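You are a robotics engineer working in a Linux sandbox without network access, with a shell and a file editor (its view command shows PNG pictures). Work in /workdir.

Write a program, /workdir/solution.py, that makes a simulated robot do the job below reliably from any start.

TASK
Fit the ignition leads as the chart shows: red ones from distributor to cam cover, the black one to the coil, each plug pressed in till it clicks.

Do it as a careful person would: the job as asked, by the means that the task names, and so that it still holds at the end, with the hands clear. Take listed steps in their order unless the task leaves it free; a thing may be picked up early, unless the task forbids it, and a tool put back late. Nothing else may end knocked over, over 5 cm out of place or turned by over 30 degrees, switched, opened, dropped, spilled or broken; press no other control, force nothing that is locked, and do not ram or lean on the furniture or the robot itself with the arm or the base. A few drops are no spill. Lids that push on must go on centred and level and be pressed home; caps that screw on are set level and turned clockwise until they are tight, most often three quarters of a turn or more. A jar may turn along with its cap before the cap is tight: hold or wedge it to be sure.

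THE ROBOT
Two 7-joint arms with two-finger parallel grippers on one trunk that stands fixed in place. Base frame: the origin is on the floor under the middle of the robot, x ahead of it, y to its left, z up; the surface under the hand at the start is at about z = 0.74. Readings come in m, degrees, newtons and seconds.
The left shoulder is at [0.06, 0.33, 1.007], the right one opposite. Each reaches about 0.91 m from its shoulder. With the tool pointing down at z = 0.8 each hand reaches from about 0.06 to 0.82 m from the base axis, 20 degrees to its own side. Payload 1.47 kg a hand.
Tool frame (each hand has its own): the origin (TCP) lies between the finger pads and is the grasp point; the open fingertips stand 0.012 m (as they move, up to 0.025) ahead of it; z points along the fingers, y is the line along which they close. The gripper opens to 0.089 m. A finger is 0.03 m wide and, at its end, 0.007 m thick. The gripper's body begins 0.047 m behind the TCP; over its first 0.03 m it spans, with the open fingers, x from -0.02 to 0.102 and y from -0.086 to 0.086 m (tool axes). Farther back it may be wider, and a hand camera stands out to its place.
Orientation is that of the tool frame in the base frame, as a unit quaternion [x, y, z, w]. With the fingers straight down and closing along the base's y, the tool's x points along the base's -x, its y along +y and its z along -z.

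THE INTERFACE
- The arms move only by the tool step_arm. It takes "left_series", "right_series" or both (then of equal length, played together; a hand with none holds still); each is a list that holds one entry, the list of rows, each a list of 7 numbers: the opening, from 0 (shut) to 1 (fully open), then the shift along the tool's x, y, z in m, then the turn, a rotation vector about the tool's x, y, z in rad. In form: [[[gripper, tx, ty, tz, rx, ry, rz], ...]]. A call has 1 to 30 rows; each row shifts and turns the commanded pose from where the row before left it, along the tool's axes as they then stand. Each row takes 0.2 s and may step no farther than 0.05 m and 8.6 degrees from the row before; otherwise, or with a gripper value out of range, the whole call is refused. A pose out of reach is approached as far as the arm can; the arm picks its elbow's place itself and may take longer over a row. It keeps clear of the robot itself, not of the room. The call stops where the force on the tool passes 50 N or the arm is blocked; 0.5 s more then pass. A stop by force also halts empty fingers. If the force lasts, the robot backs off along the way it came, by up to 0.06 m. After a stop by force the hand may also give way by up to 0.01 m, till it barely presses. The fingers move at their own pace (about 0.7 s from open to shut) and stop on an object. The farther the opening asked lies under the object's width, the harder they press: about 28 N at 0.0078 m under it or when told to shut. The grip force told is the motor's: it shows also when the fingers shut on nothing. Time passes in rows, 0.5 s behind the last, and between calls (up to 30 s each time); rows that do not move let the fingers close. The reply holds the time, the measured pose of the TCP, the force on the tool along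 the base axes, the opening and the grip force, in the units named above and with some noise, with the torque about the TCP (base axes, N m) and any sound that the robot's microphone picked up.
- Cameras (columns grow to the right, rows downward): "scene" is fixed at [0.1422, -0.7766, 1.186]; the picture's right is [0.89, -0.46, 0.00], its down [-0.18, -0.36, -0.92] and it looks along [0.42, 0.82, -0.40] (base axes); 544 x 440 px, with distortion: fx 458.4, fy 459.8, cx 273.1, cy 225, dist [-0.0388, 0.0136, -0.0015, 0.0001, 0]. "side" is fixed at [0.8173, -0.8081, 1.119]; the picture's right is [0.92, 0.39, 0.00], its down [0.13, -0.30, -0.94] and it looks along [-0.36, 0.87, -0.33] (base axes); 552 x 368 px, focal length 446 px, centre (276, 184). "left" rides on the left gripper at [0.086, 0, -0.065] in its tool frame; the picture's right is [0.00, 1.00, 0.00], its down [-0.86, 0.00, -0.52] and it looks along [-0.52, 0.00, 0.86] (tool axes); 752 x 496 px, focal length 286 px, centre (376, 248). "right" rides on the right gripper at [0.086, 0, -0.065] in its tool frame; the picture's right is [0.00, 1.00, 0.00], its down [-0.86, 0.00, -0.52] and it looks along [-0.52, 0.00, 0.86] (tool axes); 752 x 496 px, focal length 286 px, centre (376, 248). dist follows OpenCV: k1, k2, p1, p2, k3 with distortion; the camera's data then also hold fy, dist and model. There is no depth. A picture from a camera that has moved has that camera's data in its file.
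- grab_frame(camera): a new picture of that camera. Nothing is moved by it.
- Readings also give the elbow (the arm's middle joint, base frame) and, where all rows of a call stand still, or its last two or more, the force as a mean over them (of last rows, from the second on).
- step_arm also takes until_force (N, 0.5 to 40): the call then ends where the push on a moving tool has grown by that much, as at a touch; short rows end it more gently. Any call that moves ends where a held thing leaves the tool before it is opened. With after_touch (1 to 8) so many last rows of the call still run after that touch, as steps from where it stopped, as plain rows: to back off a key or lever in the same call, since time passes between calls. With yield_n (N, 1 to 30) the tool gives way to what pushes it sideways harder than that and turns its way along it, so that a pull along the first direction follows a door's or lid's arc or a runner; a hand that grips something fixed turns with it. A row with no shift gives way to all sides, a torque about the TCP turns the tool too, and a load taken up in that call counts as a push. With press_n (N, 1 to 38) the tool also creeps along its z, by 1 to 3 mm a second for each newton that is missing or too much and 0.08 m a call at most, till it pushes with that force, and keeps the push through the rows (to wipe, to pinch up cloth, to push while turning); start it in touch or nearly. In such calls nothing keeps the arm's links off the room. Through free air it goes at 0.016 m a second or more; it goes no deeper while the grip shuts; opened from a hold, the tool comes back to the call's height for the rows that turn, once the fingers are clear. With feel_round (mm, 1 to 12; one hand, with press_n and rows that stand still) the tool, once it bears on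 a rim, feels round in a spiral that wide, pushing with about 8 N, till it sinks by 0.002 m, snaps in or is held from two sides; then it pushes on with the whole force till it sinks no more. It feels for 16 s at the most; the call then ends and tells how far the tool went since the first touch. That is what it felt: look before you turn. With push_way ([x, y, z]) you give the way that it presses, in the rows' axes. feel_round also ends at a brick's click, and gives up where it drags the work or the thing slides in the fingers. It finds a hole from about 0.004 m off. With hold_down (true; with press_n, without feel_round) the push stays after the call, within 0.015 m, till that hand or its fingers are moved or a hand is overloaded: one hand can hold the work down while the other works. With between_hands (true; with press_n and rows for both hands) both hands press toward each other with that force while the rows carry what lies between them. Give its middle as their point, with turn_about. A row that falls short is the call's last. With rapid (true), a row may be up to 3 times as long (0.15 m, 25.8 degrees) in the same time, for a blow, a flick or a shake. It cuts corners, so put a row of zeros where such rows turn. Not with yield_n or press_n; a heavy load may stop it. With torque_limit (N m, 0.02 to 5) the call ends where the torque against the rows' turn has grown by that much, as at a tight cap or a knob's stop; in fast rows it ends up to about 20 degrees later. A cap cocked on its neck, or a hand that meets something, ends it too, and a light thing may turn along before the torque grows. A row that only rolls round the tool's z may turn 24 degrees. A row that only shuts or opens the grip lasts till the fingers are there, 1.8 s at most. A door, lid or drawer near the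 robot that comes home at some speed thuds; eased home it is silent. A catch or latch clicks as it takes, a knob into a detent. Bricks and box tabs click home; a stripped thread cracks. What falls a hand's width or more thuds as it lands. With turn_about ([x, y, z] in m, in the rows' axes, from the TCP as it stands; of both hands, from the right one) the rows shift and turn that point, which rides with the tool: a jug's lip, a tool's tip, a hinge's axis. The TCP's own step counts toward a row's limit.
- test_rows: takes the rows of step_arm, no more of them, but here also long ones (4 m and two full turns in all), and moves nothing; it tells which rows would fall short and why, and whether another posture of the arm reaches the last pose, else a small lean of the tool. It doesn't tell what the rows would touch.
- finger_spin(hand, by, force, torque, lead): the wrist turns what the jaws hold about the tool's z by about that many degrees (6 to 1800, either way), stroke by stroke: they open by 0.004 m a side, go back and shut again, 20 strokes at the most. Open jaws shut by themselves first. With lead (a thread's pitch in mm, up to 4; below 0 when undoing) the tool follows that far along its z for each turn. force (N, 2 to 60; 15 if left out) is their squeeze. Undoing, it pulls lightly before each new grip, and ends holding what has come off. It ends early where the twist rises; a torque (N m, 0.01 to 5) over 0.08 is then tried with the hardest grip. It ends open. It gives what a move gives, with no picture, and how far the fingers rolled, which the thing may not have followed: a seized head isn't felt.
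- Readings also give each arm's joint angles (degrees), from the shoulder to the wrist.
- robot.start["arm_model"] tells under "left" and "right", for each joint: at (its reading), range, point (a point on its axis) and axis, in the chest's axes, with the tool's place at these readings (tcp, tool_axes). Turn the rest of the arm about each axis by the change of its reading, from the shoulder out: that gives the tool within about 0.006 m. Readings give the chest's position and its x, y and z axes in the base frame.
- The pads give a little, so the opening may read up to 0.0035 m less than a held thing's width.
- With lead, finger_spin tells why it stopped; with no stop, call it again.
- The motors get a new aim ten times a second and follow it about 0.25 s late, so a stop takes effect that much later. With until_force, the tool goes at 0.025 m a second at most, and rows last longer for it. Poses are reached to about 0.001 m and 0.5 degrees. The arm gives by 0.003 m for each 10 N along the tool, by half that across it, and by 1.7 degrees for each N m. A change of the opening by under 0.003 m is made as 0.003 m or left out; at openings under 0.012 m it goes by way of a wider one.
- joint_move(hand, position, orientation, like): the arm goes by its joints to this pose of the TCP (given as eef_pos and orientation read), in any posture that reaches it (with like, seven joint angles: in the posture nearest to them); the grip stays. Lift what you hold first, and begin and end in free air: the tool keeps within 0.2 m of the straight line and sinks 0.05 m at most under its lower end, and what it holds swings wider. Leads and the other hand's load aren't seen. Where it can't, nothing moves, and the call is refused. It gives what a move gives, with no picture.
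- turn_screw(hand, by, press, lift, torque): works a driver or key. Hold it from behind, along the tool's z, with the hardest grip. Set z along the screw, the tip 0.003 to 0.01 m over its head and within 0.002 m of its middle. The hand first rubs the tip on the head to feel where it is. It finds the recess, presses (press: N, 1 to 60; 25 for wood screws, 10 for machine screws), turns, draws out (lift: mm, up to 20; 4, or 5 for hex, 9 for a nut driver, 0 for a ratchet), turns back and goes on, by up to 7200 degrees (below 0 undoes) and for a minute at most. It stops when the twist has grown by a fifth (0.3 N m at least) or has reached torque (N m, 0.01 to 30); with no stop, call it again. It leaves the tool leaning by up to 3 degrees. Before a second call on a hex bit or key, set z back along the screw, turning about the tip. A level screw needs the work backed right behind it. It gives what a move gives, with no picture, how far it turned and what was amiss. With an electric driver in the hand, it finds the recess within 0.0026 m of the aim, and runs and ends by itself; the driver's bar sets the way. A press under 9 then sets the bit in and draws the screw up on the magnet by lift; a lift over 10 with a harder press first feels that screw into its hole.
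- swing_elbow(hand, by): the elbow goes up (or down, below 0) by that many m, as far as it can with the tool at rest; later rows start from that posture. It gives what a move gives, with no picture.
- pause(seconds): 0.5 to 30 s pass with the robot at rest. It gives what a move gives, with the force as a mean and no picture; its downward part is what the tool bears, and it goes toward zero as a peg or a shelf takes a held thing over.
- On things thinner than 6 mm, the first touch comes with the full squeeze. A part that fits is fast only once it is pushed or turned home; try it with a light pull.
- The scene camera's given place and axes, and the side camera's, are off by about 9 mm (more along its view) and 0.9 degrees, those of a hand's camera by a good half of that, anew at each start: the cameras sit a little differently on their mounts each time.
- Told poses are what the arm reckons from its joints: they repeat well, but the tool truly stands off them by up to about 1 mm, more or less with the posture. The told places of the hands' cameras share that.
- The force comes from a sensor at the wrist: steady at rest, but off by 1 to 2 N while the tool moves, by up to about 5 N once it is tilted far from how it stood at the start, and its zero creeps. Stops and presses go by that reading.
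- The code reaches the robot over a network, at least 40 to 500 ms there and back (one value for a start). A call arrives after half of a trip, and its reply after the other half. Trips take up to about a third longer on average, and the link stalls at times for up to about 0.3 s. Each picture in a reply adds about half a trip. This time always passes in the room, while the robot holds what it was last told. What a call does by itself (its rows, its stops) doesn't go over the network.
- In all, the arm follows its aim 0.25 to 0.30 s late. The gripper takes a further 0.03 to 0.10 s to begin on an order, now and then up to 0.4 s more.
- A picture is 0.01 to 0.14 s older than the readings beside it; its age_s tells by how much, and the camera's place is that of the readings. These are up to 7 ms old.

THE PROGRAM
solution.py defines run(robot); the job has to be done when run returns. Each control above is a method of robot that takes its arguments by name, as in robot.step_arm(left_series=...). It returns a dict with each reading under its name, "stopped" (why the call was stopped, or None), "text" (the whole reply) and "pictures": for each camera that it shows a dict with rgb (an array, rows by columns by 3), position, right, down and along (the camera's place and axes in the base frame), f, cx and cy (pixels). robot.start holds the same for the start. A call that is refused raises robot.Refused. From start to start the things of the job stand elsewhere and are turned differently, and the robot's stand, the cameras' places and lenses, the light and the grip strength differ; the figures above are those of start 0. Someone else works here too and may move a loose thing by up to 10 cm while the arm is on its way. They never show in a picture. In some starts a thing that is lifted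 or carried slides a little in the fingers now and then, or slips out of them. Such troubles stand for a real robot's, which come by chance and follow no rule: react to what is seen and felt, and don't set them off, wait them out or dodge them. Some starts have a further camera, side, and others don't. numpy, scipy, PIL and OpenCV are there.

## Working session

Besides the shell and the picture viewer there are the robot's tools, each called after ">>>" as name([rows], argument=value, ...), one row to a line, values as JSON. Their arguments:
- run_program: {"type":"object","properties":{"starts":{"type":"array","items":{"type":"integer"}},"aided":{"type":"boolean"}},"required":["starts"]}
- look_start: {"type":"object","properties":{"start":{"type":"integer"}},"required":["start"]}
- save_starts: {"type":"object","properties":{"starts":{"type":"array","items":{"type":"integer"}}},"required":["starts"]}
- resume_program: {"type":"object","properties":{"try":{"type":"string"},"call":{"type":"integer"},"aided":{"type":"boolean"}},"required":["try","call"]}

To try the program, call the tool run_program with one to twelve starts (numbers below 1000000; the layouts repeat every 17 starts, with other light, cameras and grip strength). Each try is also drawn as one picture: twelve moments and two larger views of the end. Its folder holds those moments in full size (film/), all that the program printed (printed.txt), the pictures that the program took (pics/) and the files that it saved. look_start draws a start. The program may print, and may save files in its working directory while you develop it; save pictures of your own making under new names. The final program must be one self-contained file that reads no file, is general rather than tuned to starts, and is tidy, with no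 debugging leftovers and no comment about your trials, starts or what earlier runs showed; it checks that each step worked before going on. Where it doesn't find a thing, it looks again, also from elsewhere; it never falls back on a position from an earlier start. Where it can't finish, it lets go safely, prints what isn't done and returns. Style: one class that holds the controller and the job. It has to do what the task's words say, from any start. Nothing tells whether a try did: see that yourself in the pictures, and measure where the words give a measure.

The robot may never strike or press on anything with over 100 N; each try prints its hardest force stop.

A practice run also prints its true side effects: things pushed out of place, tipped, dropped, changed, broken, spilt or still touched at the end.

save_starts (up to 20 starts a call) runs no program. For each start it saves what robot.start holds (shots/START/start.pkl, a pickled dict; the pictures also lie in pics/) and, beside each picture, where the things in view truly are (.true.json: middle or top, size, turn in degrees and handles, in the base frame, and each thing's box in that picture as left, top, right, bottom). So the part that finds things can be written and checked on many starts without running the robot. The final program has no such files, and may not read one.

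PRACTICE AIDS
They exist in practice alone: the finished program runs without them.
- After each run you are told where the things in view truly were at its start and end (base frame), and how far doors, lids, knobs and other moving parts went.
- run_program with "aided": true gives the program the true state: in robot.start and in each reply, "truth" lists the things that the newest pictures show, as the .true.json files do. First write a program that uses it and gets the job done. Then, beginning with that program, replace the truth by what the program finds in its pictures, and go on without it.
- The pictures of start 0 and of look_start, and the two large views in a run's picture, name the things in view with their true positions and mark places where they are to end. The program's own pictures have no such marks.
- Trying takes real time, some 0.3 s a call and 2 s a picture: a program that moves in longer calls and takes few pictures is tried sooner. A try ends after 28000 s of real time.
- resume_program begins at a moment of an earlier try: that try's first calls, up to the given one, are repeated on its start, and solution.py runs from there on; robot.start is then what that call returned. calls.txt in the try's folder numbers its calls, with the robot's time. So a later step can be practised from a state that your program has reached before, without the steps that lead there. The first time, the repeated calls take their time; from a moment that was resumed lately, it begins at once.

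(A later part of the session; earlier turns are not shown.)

```bash
cd /workdir; cat src/00_head.py src/10_kin.py src/20_move.py
```

```text
"""Fit five ignition leads with two arms.

Words used throughout:
  plug   shoulder (centre of the boot's front face), axis (toward the pin) and colour
  slant  angle between the fingers and the perpendicular to the plug's axis
  row    the line of cam cover, distributor and coil; the lane is the strip of bench behind it
"""
import itertools
from types import SimpleNamespace as Record

import cv2
import numpy as np
from scipy import ndimage
from scipy.optimize import least_squares
from scipy.spatial.transform import Rotation

UP = np.array([0.0, 0.0, 1.0])
SIDE = {"left": 1, "right": -1}
OTHER = {"left": "right", "right": "left"}

# Gripper and hand camera, in the tool frame.
FULL_OPENING = 0.089
FINGER_TIP = 0.0245
FINGER_HALF_WIDTH = 0.015
CAMERA_PLACE = np.array([0.086, 0.0, -0.065])
CAMERA_AXES = Rotation.from_matrix([[0, -0.857, -0.515], [1, 0, 0], [0, -0.515, 0.857]]).as_matrix()

# Sizes of the parts.
BENCH = 0.74
SOCKET_HEIGHT = 0.10
TOWER_CIRCLE = 0.031
COVER_PITCH = 0.08
PIN_LENGTH, PIN_RADIUS = 0.014, 0.0035
BOOT_LENGTH, BOOT_RADIUS, BOOT_STRAIGHT, BOOT_END_RADIUS = 0.036, 0.008, 0.024, 0.0052
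LEAD_LENGTH = {"red": 0.625, "black": 0.365}
ARCH_HEIGHT = {"red": 0.25, "black": 0.16}
CHART_WIDTH, CHART_HEIGHT = 0.42, 0.33

# Use of the bench: leads wait in the yard, to the right of LANE_END, with their near plugs between these two y.
LANE_END = -0.36
YARD_DEPTHS = (-0.54, -0.41)
# How far a laid-out lead's left plug lies left of the distributor, and how far the lane is moved back for each new try.
LANE_GOAL = {"red": 0.44, "black": 0.31}
LANE_SHIFTS = (0.0, 0.025, 0.0, 0.04, -0.015, 0.025)
DRAG_HEIGHT = 0.022
DRAG_STEP, STEPS_PER_LOOK = 0.025, 5
HOVER = 0.045
LOOK_OPENING = 0.04

# Grips for dragging: distance behind the shoulder, opening, height of the fingertips, slants, yaws and cost.
# The later ones are for crowded plugs: they pass over a cord beside the boot, or take the pin.
DRAG_GRIPS = ((0.014, 0.027, 0.0, (40, 20, 0, 55), (0, -20, 20, -40, 40), 0.0),
              (0.022, 0.027, 0.0, (40, 20, 0, 55), (0, -20, 20, -40, 40), 0.2),
              (0.012, 0.021, 0.0, (40, 20, 0, 55), (0,), 0.5),
              (-0.005, 0.024, 0.0, (0,), (0,), 0.3),
              (0.012, 0.024, 0.0072, (0,), (0,), 0.4),
              (-0.005, 0.024, 0.0072, (0,), (0,), 0.6),
              (0.028, 0.024, 0.0072, (0,), (0,), 0.7),
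              (-0.018, 0.0125, 0.0, (0,), (0,), 0.6),
              (-0.018, 0.0125, 0.0072, (0,), (0,), 0.9))

# Where the pin is tried, in mm toward the hand and across. The cord's spring tips the pin a little toward the hand.
PROBES = ((-1, 0), (-3.2, 0), (1.2, 0), (-1, 1.9), (-1, -1.9), (-5.4, 0), (3.4, 0), (-3.2, 2), (-3.2, -2), (1.2, 2), (1.2, -2))

# The chart: seen from above, the towers follow the yellow band clockwise in this order.
FIRING_ORDER = (1, 3, 4, 2)
# Each lead with the socket that each hand fills. The hands come from behind the row, so the front towers go first.
LEADS = (("red", {"right": "T1", "left": "S1"}), ("red", {"right": "T2", "left": "S2"}),
         ("black", {"left": "C", "right": "coil"}),
         ("red", {"right": "T3", "left": "S3"}), ("red", {"right": "T4", "left": "S4"}))


def unit(v):
    v = np.asarray(v, float)
    return v / np.linalg.norm(v, axis=-1, keepdims=True)


def turn(vector):
    """Rotation matrix of a rotation vector."""
    return cv2.Rodrigues(np.asarray(vector, float))[0]


def turn_vector(matrix):
    return cv2.Rodrigues(np.ascontiguousarray(matrix))[0].ravel()


def heading(degrees):
    """Level unit vector at that angle from the base's x."""
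    angle = np.radians(degrees)
    return np.stack([np.cos(angle), np.sin(angle), np.zeros_like(angle)], -1)


def bearing(way):
    return np.degrees(np.arctan2(way[1], way[0]))


def dip(way):
    """Angle by which a unit vector points down."""
    return -np.degrees(np.arcsin(way[2]))


def box_distance(points, centre, half):
    over = np.abs(points - centre) - half
    return np.linalg.norm(np.maximum(over, 0), axis=-1) + np.minimum(over.max(-1), 0)


def post_distance(points, top, radius):
    """Distance to an upright cylinder that stands on the bench."""
    over = np.stack([np.linalg.norm(points[..., :2] - top[:2], axis=-1) - radius, points[..., 2] - top[2]], -1)
    return np.linalg.norm(np.maximum(over, 0), axis=-1) + np.minimum(over.max(-1), 0)


def plane_grid(x_range, y_range, z, step):
    x, y = np.meshgrid(np.arange(*x_range, step), np.arange(*y_range, step), indexing="ij")
    return np.stack([x, y, np.full_like(x, z)], -1)


def project(view, points):
    local = (np.asarray(points) - view.place) @ view.axes
    return view.centre + view.f * local[..., :2] / np.maximum(local[..., 2:], 1e-3)


def sample(view, image, points, outside=0.0):
    """Values of an image of that view where the points in space appear."""
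    pixels = project(view, points).astype(np.float32)
    flat = pixels.reshape(-1, 2)
    flat = np.vstack([flat, np.zeros((-len(flat) % 1024, 2), np.float32)]).reshape(-1, 1024, 2)
    values = cv2.remap(image, flat, None, cv2.INTER_LINEAR, borderValue=(outside,) * 4)
    values = values.reshape(-1, *image.shape[2:])[:pixels.size // 2]
    return values.reshape(pixels.shape[:-1] + image.shape[2:])


def look_pose(eye, target, fingers_side):
    """Tool pose that puts its camera at eye, facing target, with the fingers to that side of the picture."""
    along = unit(np.subtract(target, eye))
    down = unit(fingers_side - along * np.dot(along, fingers_side))
    axes = np.column_stack([np.cross(down, along), down, along]) @ CAMERA_AXES.T
    return eye - axes @ CAMERA_PLACE, axes


def grip_axes(axis, back, slant):
    """Tool axes for a plug along axis, with the hand on its back side and the camera toward the pin."""
    back = unit(back - axis * np.dot(axis, back))
    sin, cos = np.sin(np.radians(slant)), np.cos(np.radians(slant))
    x, z = axis * cos + back * sin, axis * sin - back * cos
    return np.column_stack([x, np.cross(z, x), z])


class LeadFitter:
    def __init__(self, robot):
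        self.robot = robot
        self.state = robot.start
        self.arms = {hand: self.arm_model(hand) for hand in SIDE}
        self.opening = {hand: min(self.state[hand + "_opening"], FULL_OPENING) for hand in SIDE}
        self.aim = {hand: self.pose(hand) for hand in SIDE}
        self.camera_error = {hand: np.zeros(6) for hand in SIDE}
        self.sockets = {}
        self.wood = {hand: (0.08, 0.14) for hand in SIDE}
        self.chart = None
        self.fitted = []
        self.misses = []
        self.trail = []
        self.lane_shift = 0.0
        self.snagged = False
        self.held = {}
        self.clicks = 0

    # ------------------------------------------------------------------ arm model and clearance

    def arm_model(self, hand):
        model = self.state["arm_model"][hand]
        axes, origin = np.array(self.state["chest axes"]).T, np.array(self.state["chest position"])
        return Record(at=np.radians(model["at"]), limits=np.radians(model["range"]),
                      points=np.array(model["point"]) @ axes.T + origin,
                      axes=unit(np.array(model["axis"]) @ axes.T), tcp=axes @ model["tcp"] + origin,
                      tool=Rotation.from_matrix(axes @ np.array(model["tool_axes"]).T).as_matrix())

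    def forward(self, hand, joints):
        """Tool place and axes, and each joint's point and axis."""
        arm = self.arms[hand]
        rotation, shift = np.eye(3), np.zeros(3)
        points, axes = np.empty((7, 3)), np.empty((7, 3))
        for i in range(7):
            points[i], axes[i] = rotation @ arm.points[i] + shift, rotation @ arm.axes[i]
            rotation = rotation @ turn(arm.axes[i] * (joints[i] - arm.at[i]))
            shift = points[i] - rotation @ arm.points[i]
        return rotation @ arm.tcp + shift, rotation @ arm.tool, points, axes

    def inverse(self, hand, place, axes, joints):
        """Joint angles near the given ones that reach the pose with the elbow up and not stretched, or None."""
        low, high = (self.arms[hand].limits + np.radians([10, -10])).T
        low[3] = np.radians(38)
        joints = np.clip(joints, low, high)
        for _ in range(40):
            at, tool, points, turns = self.forward(hand, joints)
            error = np.r_[place - at, 0.25 * turn_vector(axes @ tool.T)]
            if np.linalg.norm(error) < 5e-4:
                return joints
            jacobian = np.vstack([np.cross(turns, at - points).T, 0.25 * turns.T])
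            jacobian[:, 2] *= 0.3
            step = jacobian.T @ np.linalg.solve(jacobian @ jacobian.T + 1e-4 * np.eye(6), error)
            step[2] *= 0.3
            joints = np.clip(joints + step * min(1.0, 0.5 / np.abs(step).max()), low, high)
        return None

    def posture(self, hand, place, axes):
        """The upright posture in which all of the job is done, for that pose, or None."""
        shoulder = self.arms[hand].points[0]
        wrist = place - 0.25 * axes[:, 2] - shoulder
        if np.linalg.norm(wrist) > 0.73:
            return None
        joints = np.radians([0.0, 15, 0, 100, 0, 95, 0])
        joints[0] = np.arctan2(wrist[1], wrist[0]) * np.sign(self.arms[hand].axes[0][2])
        _, tool, _, turns = self.forward(hand, joints)
        swing = turn(np.cross(tool[:, 2], axes[:, 2])) @ tool[:, 0]
        joints[6] = np.arctan2(np.cross(swing, axes[:, 0]) @ axes[:, 2], swing @ axes[:, 0])
        joints[6] *= np.sign(turns[6] @ tool[:, 2])
        joints = self.inverse(hand, place, axes, joints)
        if joints is None or abs(joints[2]) > np.radians(45) or abs(joints[4]) > np.radians(110):
            return None
        return joints

    @staticmethod
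    def hand_shape(opening):
        """Spheres (x, y, z, radius) in the tool frame that stand for the gripper; the first 8 are the fingertips."""
        inner, tip = opening / 2, FINGER_TIP - 1.6 * opening ** 2 + 0.0004
        knuckle = 0.046 + 0.37 * opening
        half = [(x, inner + y, tip, 0.0) for x in (-FINGER_HALF_WIDTH, FINGER_HALF_WIDTH) for y in (0.0, 0.006)]
        half += [(x, inner + 0.007, z, 0.0) for x in (-FINGER_HALF_WIDTH, FINGER_HALF_WIDTH) for z in (0.01, -0.012)]
        half += [(0, inner + 0.005, 0.006, 0.009), (0, inner + 0.008, -0.018, 0.01),
                 (0, (inner + 0.008 + knuckle) / 2, -0.031, 0.009), (0, knuckle, -0.044, 0.009),
                 (0, 0.032, -0.068, 0.025), (0, 0.025, -0.105, 0.032), (0, 0.012, -0.145, 0.039)]
        spheres = [(x, sign * y, z, r) for x, y, z, r in half for sign in (-1, 1)]
        spheres += [(0, 0, -0.068, 0.025), (0, 0, -0.19, 0.042), (0, 0, -0.245, 0.048), (-0.046, 0, -0.095, 0.017),
                    (-0.046, 0, -0.113, 0.017), (0.097, 0, -0.084, 0.022), (0.062, 0, -0.11, 0.01)]
        return np.array(spheres)

    def fixtures(self):
        """The cam cover, the feet of distributor and coil as boxes (middle, half sizes), and the rest as posts."""
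        cover, towers, coil = (self.sockets["S1"] + self.sockets["S4"]) / 2, self.sockets["C"], self.sockets["coil"]
        boxes = [(cover - (0.008, 0, 0.058), (0.057, 0.167, 0.05)), (cover - (0.008, 0, 0.086), (0.067, 0.177, 0.014)),
                 (towers - 0.096 * UP, (0.038, 0.065, 0.004)), (coil - 0.096 * UP, (0.03, 0.048, 0.004))]
        posts = [(towers - 0.018 * UP, 0.046), (coil - 0.018 * UP, 0.026)]
        posts += [(top, 0.016 if name[0] == "S" else 0.0095) for name, top in self.sockets.items()]
        posts += [(self.sockets[name] + BOOT_LENGTH * UP, BOOT_RADIUS) for _, ends in self.fitted for name in ends.values()]
        return boxes, posts

    def room_distance(self, points):
        """Distance from points to the fixtures, the chart and the wall beside the cam cover."""
        if not self.sockets:
            return np.full(len(points), 1.0)
        boxes, posts = self.fixtures()
        wall = self.sockets["S1"][1] + 0.205
        parts = [box_distance(points, *box) for box in boxes] + [post_distance(points, *post) for post in posts]
        parts += [wall - points[:, 1], box_distance(points, (0.3, wall, 1.01), (1.0, 0.05, 0.025))]
        if self.chart is not None:
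            parts.append(self.chart_distance(points))
        return np.min(parts, axis=0)

    def chart_distance(self, points):
        """The chart leans back from the front edge of its foot."""
        chart = self.chart
        offset = points - chart.middle
        ahead = offset @ chart.facing + np.interp(offset[:, 2], (0.0, 0.01, 0.056, CHART_HEIGHT), (0.0, 0.005, 0.005, 0.115))
        beside = np.abs(offset @ np.cross(UP, chart.facing)) - CHART_WIDTH / 2 - 0.005
        over = np.stack([ahead, beside, offset[:, 2] - CHART_HEIGHT], -1)
        return np.linalg.norm(np.maximum(over, 0), axis=-1) + np.minimum(over.max(-1), 0)

    def arch_distance(self, points):
        """Distance from points to the space that the cords of the fitted leads arch through."""
        gaps = np.full(len(points), 1.0)
        for colour, ends in self.fitted:
            one, other = (self.sockets[name] for name in ends.values())
            half = np.abs(one - other) / 2 + (0.005, 0.01, ARCH_HEIGHT[colour] / 2)
            gaps = np.minimum(gaps, box_distance(points, (one + other) / 2 + half[2] * UP, half))
        return gaps

    def hand_clearance(self, place, axes, opening):
        """Least gap between the gripper and the room or the fitted leads; the fingers may touch the bench."""
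        shape = self.hand_shape(opening)
        points = place + shape[:, :3] @ axes.T
        gaps = np.minimum(self.room_distance(points), self.arch_distance(points)) - shape[:, 3]
        body = shape[:, 2] < -0.02
        return min(gaps.min(), (points[body, 2] - shape[body, 3]).min() - BENCH)

    def hands_gap(self, hand, place, axes):
        """Least gap between the gripper at that pose and the other one where it stands."""
        shape, (other_place, other_axes) = self.hand_shape(LOOK_OPENING), self.aim[OTHER[hand]]
        own, other = place + shape[:, :3] @ axes.T, other_place + shape[:, :3] @ other_axes.T
        return (np.linalg.norm(own[:, None] - other, axis=-1) - shape[:, 3:] - shape[:, 3]).min()

    def arm_shape(self, hand, joints):
        """Spheres (x, y, z, radius) for elbow, forearm and wrist; the wrist's housing stands out to the arm's own side."""
        _, _, points, axes = self.forward(hand, joints)
        elbow, wrist, back, out = points[3], points[4], axes[4], SIDE[hand] * axes[5]
        spheres = [(*elbow, 0.08), (*(wrist + 0.3 * back), 0.06)]
        spheres += [(*(elbow + (wrist - elbow) * share), 0.055) for share in (0.2, 0.4, 0.6)]
        spheres += [(*(wrist + behind * back + aside * out), 0.046)
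                    for behind, aside in ((0.2, 0), (0.14, 0), (0.07, 0), (0, 0), (0.1, 0.05), (0.05, 0.06), (0, 0.06))]
        return np.array(spheres)

    def arm_clearance(self, hand, joints):
        spheres = self.arm_shape(hand, joints)
        return (np.minimum(self.room_distance(spheres[:, :3]), spheres[:, 2] - BENCH) - spheres[:, 3]).min() - 0.012

    def arch_touch(self, hand, joints):
        """How far the forearm dips into the arches, which give way to it."""
        spheres = self.arm_shape(hand, joints)[1:]
        return max((spheres[:, 3] - self.arch_distance(spheres[:, :3])).max(), 0.0)

    def usable(self, hand, place, axes, opening, gap):
        """The posture for a pose that is in reach and that far clear of the room, or None."""
        if self.hand_clearance(place, axes, opening) < gap:
            return None
        joints = self.posture(hand, place, axes)
        return joints if joints is not None and self.arm_clearance(hand, joints) > 0 else None

    # ------------------------------------------------------------------ motion

    def pose(self, hand):
        return (np.array(self.state[hand + "_eef_pos"]),
                Rotation.from_quat(self.state[hand + "_orientation"]).as_matrix())

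    def joints(self, hand):
        return np.radians(self.state[hand + "_joint angles"])

    def force(self, hand):
        return np.array(self.state[hand + "_force"])

    def take_reply(self, reply):
        self.state = reply
        heard = " ".join(line for line in reply["text"].split("\n") if line.startswith("heard"))
        self.clicks += "snap" in heard or "click" in heard

    @staticmethod
    def between(start, end, step, angle, count=1):
        """At least count poses along the straight way from start to end, at most step m and angle degrees apart."""
        swing = turn_vector(start[1].T @ end[1])
        count = max(np.linalg.norm(end[0] - start[0]) / step, np.degrees(np.linalg.norm(swing)) / angle, count)
        shares = np.linspace(0, 1, int(np.ceil(count)) + 1)[1:]
        return [(start[0] + (end[0] - start[0]) * k, start[1] @ turn(swing * k)) for k in shares]

    def play(self, stops, step=0.035, angle=7.0, **options):
        """Run one or both tools through stops, each a pose per hand; False if the robot ended it on the way."""
        last = {hand: self.aim[hand] for hand in stops[0]}
        rows = {hand: [] for hand in last}
        for stop in stops:
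            count = max(len(self.between(last[hand], stop[hand], step, angle)) for hand in last)
            for hand in last:
                for place, axes in self.between(last[hand], stop[hand], step, angle, count):
                    shift, swing = last[hand][1].T @ (place - last[hand][0]), turn_vector(last[hand][1].T @ axes)
                    rows[hand].append([self.opening[hand] / FULL_OPENING, *shift.tolist(), *swing.tolist()])
                    last[hand] = place, axes
        for first in range(0, max(map(len, rows.values())), 30):
            series = {hand + "_series": [rows[hand][first:first + 30]] for hand in rows}
            self.take_reply(self.robot.step_arm(**series, **options))
            if self.state["stopped"] or "out of reach" in self.state["text"]:
                self.aim.update({hand: self.pose(hand) for hand in last})
                return False
        self.aim.update(last)
        return True

    def follow(self, hand, poses, **options):
        return self.play([{hand: pose} for pose in poses], **options)

    def shift(self, hand, by, **options):
        place, axes = self.aim[hand]
        return self.follow(hand, [(place + by, axes)], **options)

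    def settle(self, hand, place, axes, tolerance=0.0005):
        """Go to a pose and trim what is left between the aim and the reading."""
        self.follow(hand, [(place, axes)], step=0.02)
        for _ in range(3):
            at, tool = self.pose(hand)
            if np.linalg.norm(at - place) < tolerance:
                break
            self.follow(hand, [(self.aim[hand][0] + place - at, axes @ tool.T @ self.aim[hand][1])])
            if np.linalg.norm(self.aim[hand][0] - place) > 0.003:
                break

    def set_opening(self, hand, width):
        self.opening[hand] = width
        self.follow(hand, [self.aim[hand]])
        return self.state[hand + "_opening"]

    def swing_to(self, hand, place, axes, joints):
        """Joint move, which also puts the elbow back into its upright posture."""
        self.take_reply(self.robot.joint_move(hand=hand, position=place.tolist(), like=np.degrees(joints).tolist(),
                                              orientation=Rotation.from_matrix(axes).as_quat().tolist()))
        self.aim[hand] = self.pose(hand) if self.state["stopped"] else (place, axes)
        return not self.state["stopped"]

    def joint_clearance(self, hand, start, end):
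        """Least gap to the room while the arm goes by its joints from one posture to another."""
        least = 1.0
        for share in np.linspace(0, 1, 14):
            joints = start + (end - start) * share
            place, axes = self.forward(hand, joints)[:2]
            least = min(least, self.hand_clearance(place, axes, self.opening[hand]), place[2] - BENCH - 0.04,
                        self.arm_clearance(hand, joints) + 0.02)
        return least

    def travel(self, hand, place, axes):
        """Take the empty hand to a pose: up, across by the joints, and down. False if that didn't work."""
        best, (here, tool) = None, self.aim[hand]
        for level in (0.0, 0.87, 0.92, 0.97, 1.03, 1.1, 1.18):
            over_here, over_there = (np.r_[p[:2], max(p[2], level)] for p in (here, place))
            start, end = self.inverse(hand, over_here, tool, self.joints(hand)), self.posture(hand, over_there, axes)
            if level == 0:
                start = self.joints(hand)
            if start is None or end is None:
                continue
            gap = min(self.joint_clearance(hand, start, end), 0.03)
            if best is None or gap > best[0] + 0.003:
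                best = gap, over_here, over_there, end
            if gap == 0.03:
                break
        if best is None:
            return False
        _, over_here, over_there, end = best
        if over_here[2] > here[2] and not self.follow(hand, [(over_here, tool)]):
            return False
        try:
            arrived = self.swing_to(hand, over_there, axes, end)
        except self.robot.Refused:
            return False
        return arrived and (over_there[2] == place[2] or self.follow(hand, [(place, axes)]))

    def look(self, hand, eye, target, fingers_side):
        """Picture from there, or None if the hand can't get there."""
        place, axes = look_pose(np.asarray(eye, float), target, np.asarray(fingers_side, float))
        if self.usable(hand, place, axes, self.opening[hand], 0.015) is None or not self.travel(hand, place, axes):
            return None
        return self.picture(hand)

    def look_down(self, hand, x, y, height):
        """Picture straight down on the bench; the hand stays nearer the robot where it has to."""
        for back in (0.0, 0.05, 0.1, 0.15):
            view = self.look(hand, (x - back, y, BENCH + height), (x - back / 3, y, BENCH), (-1, 0, 0))
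            if view is not None:
                return view
        return None
```

```bash
cd /workdir; cat src/30_sockets.py src/35_survey.py src/40_leads.py
```

```text
    # ------------------------------------------------------------------ pictures, sockets and camera calibration

    def picture(self, hand):
        picture = self.robot.grab_frame(camera=hand)["pictures"][hand]
        return self.make_view(hand, picture, self.state[hand + "_opening"])

    def make_view(self, hand, picture, opening):
        told_axes = Rotation.from_matrix(np.column_stack([picture[k] for k in ("right", "down", "along")])).as_matrix()
        view = Record(hand=hand, rgb=picture["rgb"].astype(np.float32), f=picture["f"], opening=opening,
                      centre=np.array([picture["cx"], picture["cy"]]) - 0.5, told=(np.array(picture["position"]), told_axes))
        return self.correct_view(view, self.camera_error[hand])

    @staticmethod
    def correct_view(view, error):
        place, axes = view.told
        view.place, view.axes = place + axes @ error[:3], axes @ turn(error[3:])
        return view

    @staticmethod
    def roundness(image, step):
        """Share of the contrast round each pixel of a top view that rings of a socket's size explain."""
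        reach = int(0.0082 / step)
        y, x = np.mgrid[-reach:reach + 1, -reach:reach + 1] * step
        radius = np.hypot(x, y)
        inside = radius <= 0.0082
        knots = (0, 0.0032, 0.004, 0.0048, 0.0056, 0.0064)
        shapes = [np.ones_like(x), x, y] + [np.interp(radius, knots, ring) for ring in np.eye(6)[1:]]
        image = cv2.GaussianBlur(image.astype(float), (0, 0), 0.0007 / step)
        parts = []
        for column in np.linalg.qr(np.array([shape[inside] for shape in shapes]).T)[0].T:
            kernel = np.zeros_like(x)
            kernel[inside] = column
            parts.append((cv2.filter2D(image, -1, kernel) ** 2).sum(-1))
        total = cv2.filter2D((image ** 2).sum(-1), -1, inside.astype(float)) - sum(parts[:3])
        return sum(parts[3:]) / (total + 20.0 * inside.sum())

    def round_marks(self, view, grid, step, least):
        """Places (n, 3) and scores of the socket-like marks on a level grid."""
        score = self.roundness(sample(view, view.rgb, grid), step)
        peaks = (score == ndimage.maximum_filter(score, int(0.008 / step) | 1)) & (score > least)
        peaks[[0, -1], :] = peaks[:, [0, -1]] = False
        places = []
        for i, j in np.argwhere(peaks):
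            lines = score[i - 1:i + 2, j], score[i, j - 1:j + 2]
            fine = [(c - a) / (2 * max(2 * b - a - c, 1e-9)) for a, b, c in lines]
            places.append(grid[i, j] + step * np.r_[fine, 0])
        return np.array(places).reshape(-1, 3), score[peaks]

    def find_sockets(self, views):
        """Rough places of all ten sockets from the patterns that they form, or None."""
        grid = plane_grid((0.18, 0.66), (-0.45, 0.5), BENCH + SOCKET_HEIGHT, 0.001)
        marks = [(view, *self.round_marks(view, grid, 0.001, 0.6)) for view in views]
        best = {"towers": (3.3, None), "cover": (3.0, None), "coil": (0.7, None)}

        def consider(kind, score, found):
            if score > best[kind][0]:
                best[kind] = score, found

        def match(places, scores, wanted, slack):
            gaps = np.linalg.norm(places[:, None] - wanted, axis=-1)
            hit, near = gaps.min(0) < slack, gaps.argmin(0)
            return (scores[near] * hit).sum(), np.where(hit[:, None], places[near], wanted)

        for view, places, scores in marks:
            for i, j in itertools.permutations(range(len(places)), 2):
                way = places[j] - places[i]
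                length = np.linalg.norm(way)
                if abs(length - TOWER_CIRCLE) < 0.003:
                    ring = [np.zeros(3)] + [turn(-UP * k * np.pi / 2) @ way for k in range(4)]
                    consider("towers", *match(places, scores, places[i] + ring, 0.003))
                if abs(length - 3 * COVER_PITCH) < 0.014:
                    score, line = match(places, scores, places[i] + np.outer(range(4), way / 3), 0.003)
                    if all(self.has_dark_collar(view, place) for place in line):
                        consider("cover", score, line)
        towers, cover = best["towers"][1], best["cover"][1]
        if towers is None or cover is None:
            return None
        for view, places, scores in marks:
            for place, score in zip(places, scores):
                if np.linalg.norm(place - towers[0]) > 0.08 and self.stands_on_blue(view, place):
                    consider("coil", score, place)
        if best["coil"][1] is None:
            return None
        if np.linalg.norm(cover[0] - towers[0]) < np.linalg.norm(cover[3] - towers[0]):
            cover = cover[::-1]
        found = {"C": towers[0], "coil": best["coil"][1]}
        found.update({f"S{k + 1}": place for k, place in enumerate(cover)})
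        found.update({f"T{number}": place for number, place in zip(FIRING_ORDER, towers[1:])})
        return found

    @staticmethod
    def has_dark_collar(view, place):
        ring = heading(np.arange(0, 360, 20))
        collar, around = (np.median(sample(view, view.rgb, place + ring * r).mean(-1)) for r in (0.011, 0.026))
        return collar < 0.85 * around

    @staticmethod
    def stands_on_blue(view, place):
        """Whether a mark is the tip of the coil: grey itself, on a can that is far bluer than the bench."""
        def blueness(below, radius):
            rgb = sample(view, view.rgb, place - below * UP + heading(np.arange(0, 360, 15)) * radius) + 4
            return np.log(rgb[:, 2] / rgb[:, 0])

        can, tip, wood = blueness(0.03, 0.019), blueness(0.0, 0.007), blueness(SOCKET_HEIGHT, 0.08)
        return np.percentile(can, 35) > np.median(wood) + 0.5 and np.median(can) > np.median(tip) + 0.15

    def sight_sockets(self, view, sockets, slack):
        """Pixels of the sockets that show clearly; each part's pattern may lie up to slack off its expected place."""
        seen, size = {}, np.array(view.rgb.shape[1::-1])
        for part in (("coil",), ("C", "T1", "T2", "T3", "T4"), ("S1", "S2", "S3", "S4")):
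            wanted = np.array([sockets[name] for name in part])
            low, high = wanted.min(0) - slack - 0.009, wanted.max(0) + slack + 0.009
            grid = plane_grid((low[0], high[0]), (low[1], high[1]), wanted[:, 2].mean(), 0.0005)
            places, scores = self.round_marks(view, grid, 0.0005, 0.72)
            ways, pixels = view.place - places, project(view, places)
            good = (np.linalg.norm(ways, axis=1) < 0.42) & (ways[:, 2] > 0.45 * np.linalg.norm(ways, axis=1))
            good &= (pixels > 12).all(1) & (pixels < size - 12).all(1)
            if len(part) == 1:
                good &= np.array([self.stands_on_blue(view, place) for place in places], bool)
            offsets, scores, pixels = places[good, None] - wanted, scores[good], pixels[good]
            best, sighted = 0.0, {}
            for i, j in np.argwhere(np.linalg.norm(offsets, axis=-1) < slack):
                gaps = np.linalg.norm(offsets - offsets[i, j], axis=-1)
                hit = gaps.min(0) < np.minimum(0.002 + 0.1 * np.linalg.norm(wanted - wanted[j], axis=1), slack)
                total = scores[gaps.argmin(0)] @ hit
                if total > best and hit.sum() >= len(part) // 2:
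                    best, sighted = total, {name: pixels[k] for name, k, ok in zip(part, gaps.argmin(0), hit) if ok}
            seen.update(sighted)
        return seen

    def calibrate(self, hand, views):
        """Fit the hand camera's mounting error and the sockets' places, as that arm reckons them, to its views.

        Returns the places of the sockets that at least two views agree on.
        """
        names, sockets = list(self.sockets), dict(self.sockets)
        rough, error = np.array([self.sockets[name] for name in names]), np.zeros(6)
        for slack in (0.035, 0.012, 0.003):
            sights = [self.sight_sockets(self.correct_view(view, error), sockets, slack) for view in views]

            def residuals(x):
                places, wobble = dict(zip(names, x[6:36].reshape(-1, 3))), x[36:].reshape(-1, 6)
                parts = [x[:3] / 0.005, x[3:6] / 0.01, (x[6:36].reshape(-1, 3) - rough).ravel() / 0.02,
                         (x[8:36:3] - BENCH - SOCKET_HEIGHT) / 0.001, (x[8:36:3] - x[8:36:3].mean()) / 0.0002,
                         wobble[:, :3].ravel() / 0.0004, wobble[:, 3:].ravel() / 0.001]
                for view, seen, extra in zip(views, sights, wobble):
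                    self.correct_view(view, x[:6] + extra)
                    parts += [(project(view, places[name]) - pixel) / 0.3 for name, pixel in seen.items()]
                return np.concatenate(parts)

            start = np.r_[error, np.ravel([sockets[name] for name in names]), np.zeros(6 * len(views))]
            fit = least_squares(residuals, start, loss="soft_l1", f_scale=3, x_scale=0.001, max_nfev=40)
            error, sockets = fit.x[:6], dict(zip(names, fit.x[6:36].reshape(-1, 3)))
        for view in views:
            self.correct_view(view, error)
        self.camera_error[hand] = error
        return {name: sockets[name] for name in names if sum(name in seen for seen in sights) >= 2}

    def banded_tower(self, views):
        """Name of the tower whose side shows the most yellow, or None."""
        yellow = {}
        for number in FIRING_ORDER:
            top, shares = self.sockets[f"T{number}"], []
            for view in views:
                way = view.place - top
                if np.linalg.norm(way) < 0.4 and unit(way)[2] < 0.9:
                    ring = heading(np.degrees(np.arctan2(way[1], way[0])) + np.arange(-50, 51, 10)) * 0.0097
                    wall = sample(view, view.rgb, top + ring[:, None] - np.outer(np.arange(0.002, 0.018, 0.001), UP)) + 6
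                    shares.append(np.mean((wall[..., 1] > 1.7 * wall[..., 2]) & (wall[..., 1] > 0.65 * wall[..., 0])))
            yellow[f"T{number}"] = np.mean(shares) if shares else 0.0
        first, second = sorted(yellow, key=yellow.get, reverse=True)[:2]
        return first if yellow[first] > 0.05 + 2 * yellow[second] else None

    def survey(self):
        """Find the sockets, calibrate both hand cameras on them and number the towers."""
        views = [self.make_view(hand, self.state["pictures"][hand], self.opening[hand]) for hand in SIDE]
        for hand in SIDE:
            self.look_down(hand, 0.4, 0.32 if hand == "left" else -0.45, 0.38)
        sockets = self.find_sockets(views)
        for off, x in itertools.product((0.0, 0.06), (0.4, 0.48)):
            if sockets is not None:
                break
            more = [self.look_down("left", x, 0.24 + off, 0.34), self.look_down("right", x, -0.12 - off, 0.34)]
            views += [view for view in more if view is not None]
            sockets = self.find_sockets(views)
        if sockets is None:
            raise RuntimeError("the sockets were not found")
        self.sockets = sockets
        for hand in SIDE:
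            views += self.measure_sockets(hand, [view for view in views if view.hand == hand])
            self.rest(hand)
        self.number_towers(views)

    def measure_sockets(self, hand, earlier):
        """Look at the sockets that this hand is to fill from several sides, till all are measured; returns the views."""
        own = {name for name in self.sockets if (name[0] == "S") == (hand == "left")}
        middle = np.mean([self.sockets[name] for name in own], axis=0) - (0, 0.02 * (hand == "right"), 0)
        close, side = [], SIDE[hand]
        for ways in ([(-90 * side, 0.11, 0.19), (80 * side, 0.11, 0.19), (0, 0.13, 0.11), (0, 0.08, 0.19)],
                     [(-45 * side, 0.12, 0.16), (45 * side, 0.12, 0.16), (0, 0.12, 0.24)]):
            more = [self.look(hand, middle + heading(angle) * out + UP * up, middle, -heading(angle)) for angle, out, up in ways]
            close += [view for view in more if view is not None]
            measured = self.calibrate(hand, close + earlier[:1]) if len(close) >= 3 else {}
            if own <= set(measured):
                self.sockets.update({name: measured[name] for name in own})
                return close
        raise RuntimeError("the sockets could not be measured")

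    def number_towers(self, views):
        first = self.banded_tower(views)
        for angle in (-60, 60, -120, 0):
            if first is not None:
                break
            view = self.look("right", self.sockets["C"] + heading(angle) * 0.13 + UP * 0.12, self.sockets["C"], -heading(angle))
            first = self.banded_tower([view]) if view is not None else None
        if first is None:
            raise RuntimeError("the tower with the yellow band was not found")
        order = np.roll(FIRING_ORDER, -FIRING_ORDER.index(int(first[1])))
        self.sockets.update({f"T{new}": self.sockets[f"T{old}"] for new, old in zip(FIRING_ORDER, order)})

    def rest(self, hand):
        """Put the hand out of the other's way, with its camera over its end of the lane."""
        spot = np.r_[self.sockets["C"][:2] + (0.11, 0.39 if hand == "left" else -0.3), BENCH]
        place, axes = look_pose(spot + (0.11, 0, 0.36), spot, heading(180))
        if np.linalg.norm(place - self.aim[hand][0]) > 0.01 and not self.travel(hand, place, axes):
            self.shift(hand, 0.05 * UP)
            self.travel(hand, place, axes)
        if self.opening[hand] < FULL_OPENING:
            self.set_opening(hand, FULL_OPENING)
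    # ------------------------------------------------------------------ seeing the leads

    def bench_grid(self, z, step):
        """Points over the part of the bench on which leads can lie."""
        row = self.sockets["C"][0]
        return plane_grid((row - 0.105, row + 0.48), (-1.25, self.sockets["S1"][1] + 0.19), z, step)

    def free_sight(self, view):
        """Mask of the pixels that show neither the hand's own fingers nor a fixture."""
        free = np.ones(view.rgb.shape[:2], np.uint8)
        tool = view.told[1] @ CAMERA_AXES.T
        origin, inner = view.told[0] - tool @ CAMERA_PLACE, view.opening / 2
        tip = FINGER_TIP - 1.6 * view.opening ** 2 + 0.0015
        outlines = ([(inner - 0.0015, tip), (inner + 0.008, tip), (inner + 0.016, 0.008), (inner + 0.018, -0.016), (inner - 0.0015, -0.016)],
                    [(inner, -0.01), (inner + 0.021, -0.01), (0.062 + 0.37 * view.opening, -0.046), (0.012, -0.046)])
        hulls = [origin + np.array([(x, side * y, z) for y, z in outline for x in (-0.016, 0.016)]) @ tool.T
                 for outline in outlines for side in (-1, 1)]
        boxes, posts = self.fixtures()
        hulls += [middle + np.array(list(itertools.product((-1, 1), repeat=3))) * half for middle, half in boxes]
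        for top, radius in posts:
            ring = top + heading(np.arange(0, 360, 20)) * (radius + 0.001)
            hulls.append(np.vstack([ring, ring - UP * (top[2] - BENCH)]))
        for hull in hulls:
            if ((hull - view.place) @ view.axes[:, 2] > 0.01).any():
                pixels = np.clip(project(view, hull), -20000, 20000).round().astype(np.int32)
                cv2.fillConvexPoly(free, cv2.convexHull(pixels), 0)
        return cv2.erode(free, np.ones((3, 3), np.uint8)).astype(np.float32)

    def tints(self, view):
        """How much each pixel looks like red rubber, black rubber, brass or white card, judged against the wood of the bench."""
        if not hasattr(view, "tints"):
            red, green, blue = cv2.GaussianBlur(view.rgb, (0, 0), 0.7).transpose(2, 0, 1) + 6
            redness, yellowness = (red - green) / (red + green), (green - blue) / (green + blue)
            free = self.free_sight(view)
            wood = sample(view, np.dstack([redness, yellowness, free]), self.bench_grid(BENCH, 0.008)).reshape(-1, 3)
            wood = wood[(wood[:, 2] > 0.99) & (wood[:, 1] > 0.04) & (wood[:, 0] < 0.2)]
            if len(wood) > 200:
                self.wood[view.hand] = np.median(wood[:, :2], axis=0)
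            wood_red, wood_yellow = self.wood[view.hand]
            reach = int(np.clip(0.028 * view.f / (view.place[2] - BENCH), 21, 81)) | 1
            shade = red / cv2.morphologyEx(red, cv2.MORPH_CLOSE, np.ones((reach, reach), np.uint8))
            warmth = (redness + yellowness) / (wood_red + wood_yellow)
            tints = {"red": (redness - wood_red - 0.12) / 0.2,
                     "black": np.minimum((0.85 - shade) / 0.28, np.minimum((0.95 - warmth) / 0.45, (warmth + 1.3) / 0.4)),
                     "brass": np.minimum((yellowness - wood_yellow - 0.03) / 0.12, (wood_red + 0.24 - redness) / 0.1),
                     "card": np.minimum((0.85 - warmth) / 0.35, (shade - 0.55) / 0.2)}
            view.tints = {name: np.clip(tint, 0, 1).astype(np.float32) for name, tint in tints.items()}
            view.free = free
        return view.tints

    def find_plugs(self, view, near=None):
        """The plugs that lie on the bench in a view, or within 0.15 m of a place, the clearest first."""
        tints, grid = self.tints(view), self.bench_grid(BENCH + BOOT_RADIUS, 0.002)
        parts = ([(t, r) for t in (-3, -8, -13, -18, -23) for r in (-5, 0, 5)] + [(-29, -3), (-29, 3), (-34, 0), (-42, 0)],
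                 [(t, r) for t in (4, 7, 10) for r in (-2, 0, 2)],
                 [(t, r) for t in (3.5, 8) for r in (-6.5, 6.5)],
                 [(t, r) for t in (-4, -12, -20) for r in (-11.5, 11.5)] + [(-40, -9), (-40, 9)])
        axes = heading(np.arange(0, 360, 6))
        offsets = [0.001 * np.einsum("pk,kad->apd", np.array(part) + (13, 0), np.stack([axes, np.cross(UP, axes)])) for part in parts]
        plugs = []
        for colour in ("red", "black"):
            tint = tints[colour] * view.free
            thick = cv2.blur(sample(view, tint, grid), (5, 5)) > 0.72
            if near is not None:
                thick &= np.linalg.norm(grid - near, axis=-1) < 0.15
            middles = grid[thick]
            if not len(middles):
                continue
            boot, pin, front, flank = (sample(view, tint, middles[:, None, None] + offset).mean(-1) for offset in offsets)
            brass, shown = (sample(view, image, middles[:, None, None] + offsets[1]).mean(-1) for image in (tints["brass"], view.free))
            scores = (boot - pin - 0.5 * front - 0.5 * flank + 0.5 * np.minimum(brass, 0.6)) * (shown > 0.9) * (brass > 0.15)
            while scores.max() > 0.88:
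                i, j = np.unravel_index(scores.argmax(), scores.shape)
                plugs.append(Record(colour=colour, shoulder=middles[i] + 0.013 * axes[j], axis=axes[j], score=scores[i, j]))
                gaps = middles - middles[i]
                scores[np.hypot(gaps @ axes[j] / 0.03, gaps @ np.cross(UP, axes[j]) / 0.012) < 1] = 0
        return sorted(plugs, key=lambda plug: -plug.score)

    @staticmethod
    def plug_outline(view, rays, shoulder, axis):
        """How far each ray passes outside the boot and outside the pin (in pixels), and where along the axis it passes."""
        offset, across = view.place - shoulder, np.cross(rays, axis)
        sin = np.maximum(np.linalg.norm(across, axis=1), 0.05)
        cos = rays @ axis
        beside = np.abs(across @ offset) / sin
        along = (offset @ axis - cos * (rays @ offset)) / sin ** 2

        def cylinder(radius, start, end):
            bulge = np.abs(cos) * np.sqrt(np.maximum(radius ** 2 - beside ** 2, 0))
            return np.maximum(beside - radius, np.maximum(start - along, along - end) * sin - bulge)

        radius = np.interp(-along, (BOOT_STRAIGHT, BOOT_LENGTH), (BOOT_RADIUS, BOOT_END_RADIUS))
        scale = view.f / abs(offset @ view.axes[:, 2])
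        return cylinder(radius, -1.0, 0.0) * scale, cylinder(PIN_RADIUS, 0.0, PIN_LENGTH - 0.0005) * scale, along

    def fit_plug(self, views, plug):
        """The plug with its pose fitted to its outline in the views; with only one view it is taken to lie flat."""
        shoulder, axis = plug.shoulder, plug.axis
        leeway = (0.0001, 0.0001) if len(views) == 1 else (0.0007, 0.01)
        for margin in (7.0, 4.0) if len(views) == 1 else (12.0, 7.0, 4.0):
            data = []
            for view in views:
                tints = self.tints(view)
                middle = project(view, shoulder - 0.01 * axis).round().astype(int)
                reach = int(0.035 * view.f / np.linalg.norm(view.place - shoulder)) + 10
                rows, columns = np.nonzero(view.free[max(middle[1] - reach, 0):max(middle[1] + reach, 0),
                                                     max(middle[0] - reach, 0):max(middle[0] + reach, 0)])
                rows, columns = rows + max(middle[1] - reach, 0), columns + max(middle[0] - reach, 0)
                rays = unit(np.column_stack([(np.column_stack([columns, rows]) - view.centre) / view.f, np.ones(len(rows))])) @ view.axes.T
                boot, pin, along = self.plug_outline(view, rays, shoulder, axis)
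                keep = (np.minimum(boot, pin) < margin) & (along > 0.003 - BOOT_LENGTH)
                data.append((view, rays[keep], tints[plug.colour][rows, columns][keep], tints["brass"][rows, columns][keep]))
            tilts = np.linalg.svd(axis[None])[2][1:]

            def pose(x, shoulder=shoulder, axis=axis, tilts=tilts):
                return shoulder + x[:3] * 0.001, unit(axis + x[3:] @ tilts * 0.03)

            def residuals(x):
                at, way = pose(x)
                parts = [np.array([at[2] - BENCH - BOOT_RADIUS, way[2] * 0.03]) / leeway, x * 0.03]
                for view, rays, rubber, brass in data:
                    boot, pin = (1 / (1 + np.exp(np.clip(gap / (margin / 7), -30, 30))) for gap in self.plug_outline(view, rays, at, way)[:2])
                    if (view.place - at) @ way > 0:
                        boot = boot * (1 - pin)
                    else:
                        pin = pin * (1 - boot)
                    parts += [boot - rubber, 0.4 * (pin - brass)]
                return np.concatenate(parts)

            shoulder, axis = pose(least_squares(residuals, np.zeros(5), max_nfev=25).x)
        return Record(colour=plug.colour, shoulder=shoulder, axis=axis, views=views)

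    def find_chart(self, views):
        """Place the chart by the straight front edge of its foot, where the wood ends and the card begins."""
        row, best = self.sockets["C"][0], (0.3, None)
        for angle in np.arange(-30, 31, 1.5):
            back, along = heading(angle), heading(angle + 90)
            grid = plane_grid((0.14, 0.5), (-0.5, 0.5), 0.0, 0.004)
            grid = grid[..., :1] * back + grid[..., 1:2] * along + (row, 0, BENCH + 0.002)
            card = sum(sample(view, self.tints(view)["card"] * view.free, grid) for view in views)
            shown = sum(sample(view, view.free, grid) for view in views)
            card = cv2.blur(np.where(shown > 0.9, card / np.maximum(shown, 0.9), np.float32(0.0)), (1, 4))
            edge = np.where(shown[4:] > 0.9, np.minimum(card[4:] - card[:-4], card[4:] - 0.3), np.float32(0.15))
            edge = cv2.blur(edge, (int(CHART_WIDTH / 0.004), 1))
            i, j = np.unravel_index(edge.argmax(), edge.shape)
            if edge[i, j] > best[0]:
                best = edge[i, j], Record(middle=grid[i + 2, j], facing=-back)
        if best[1] is not None:
            self.chart = best[1]
```

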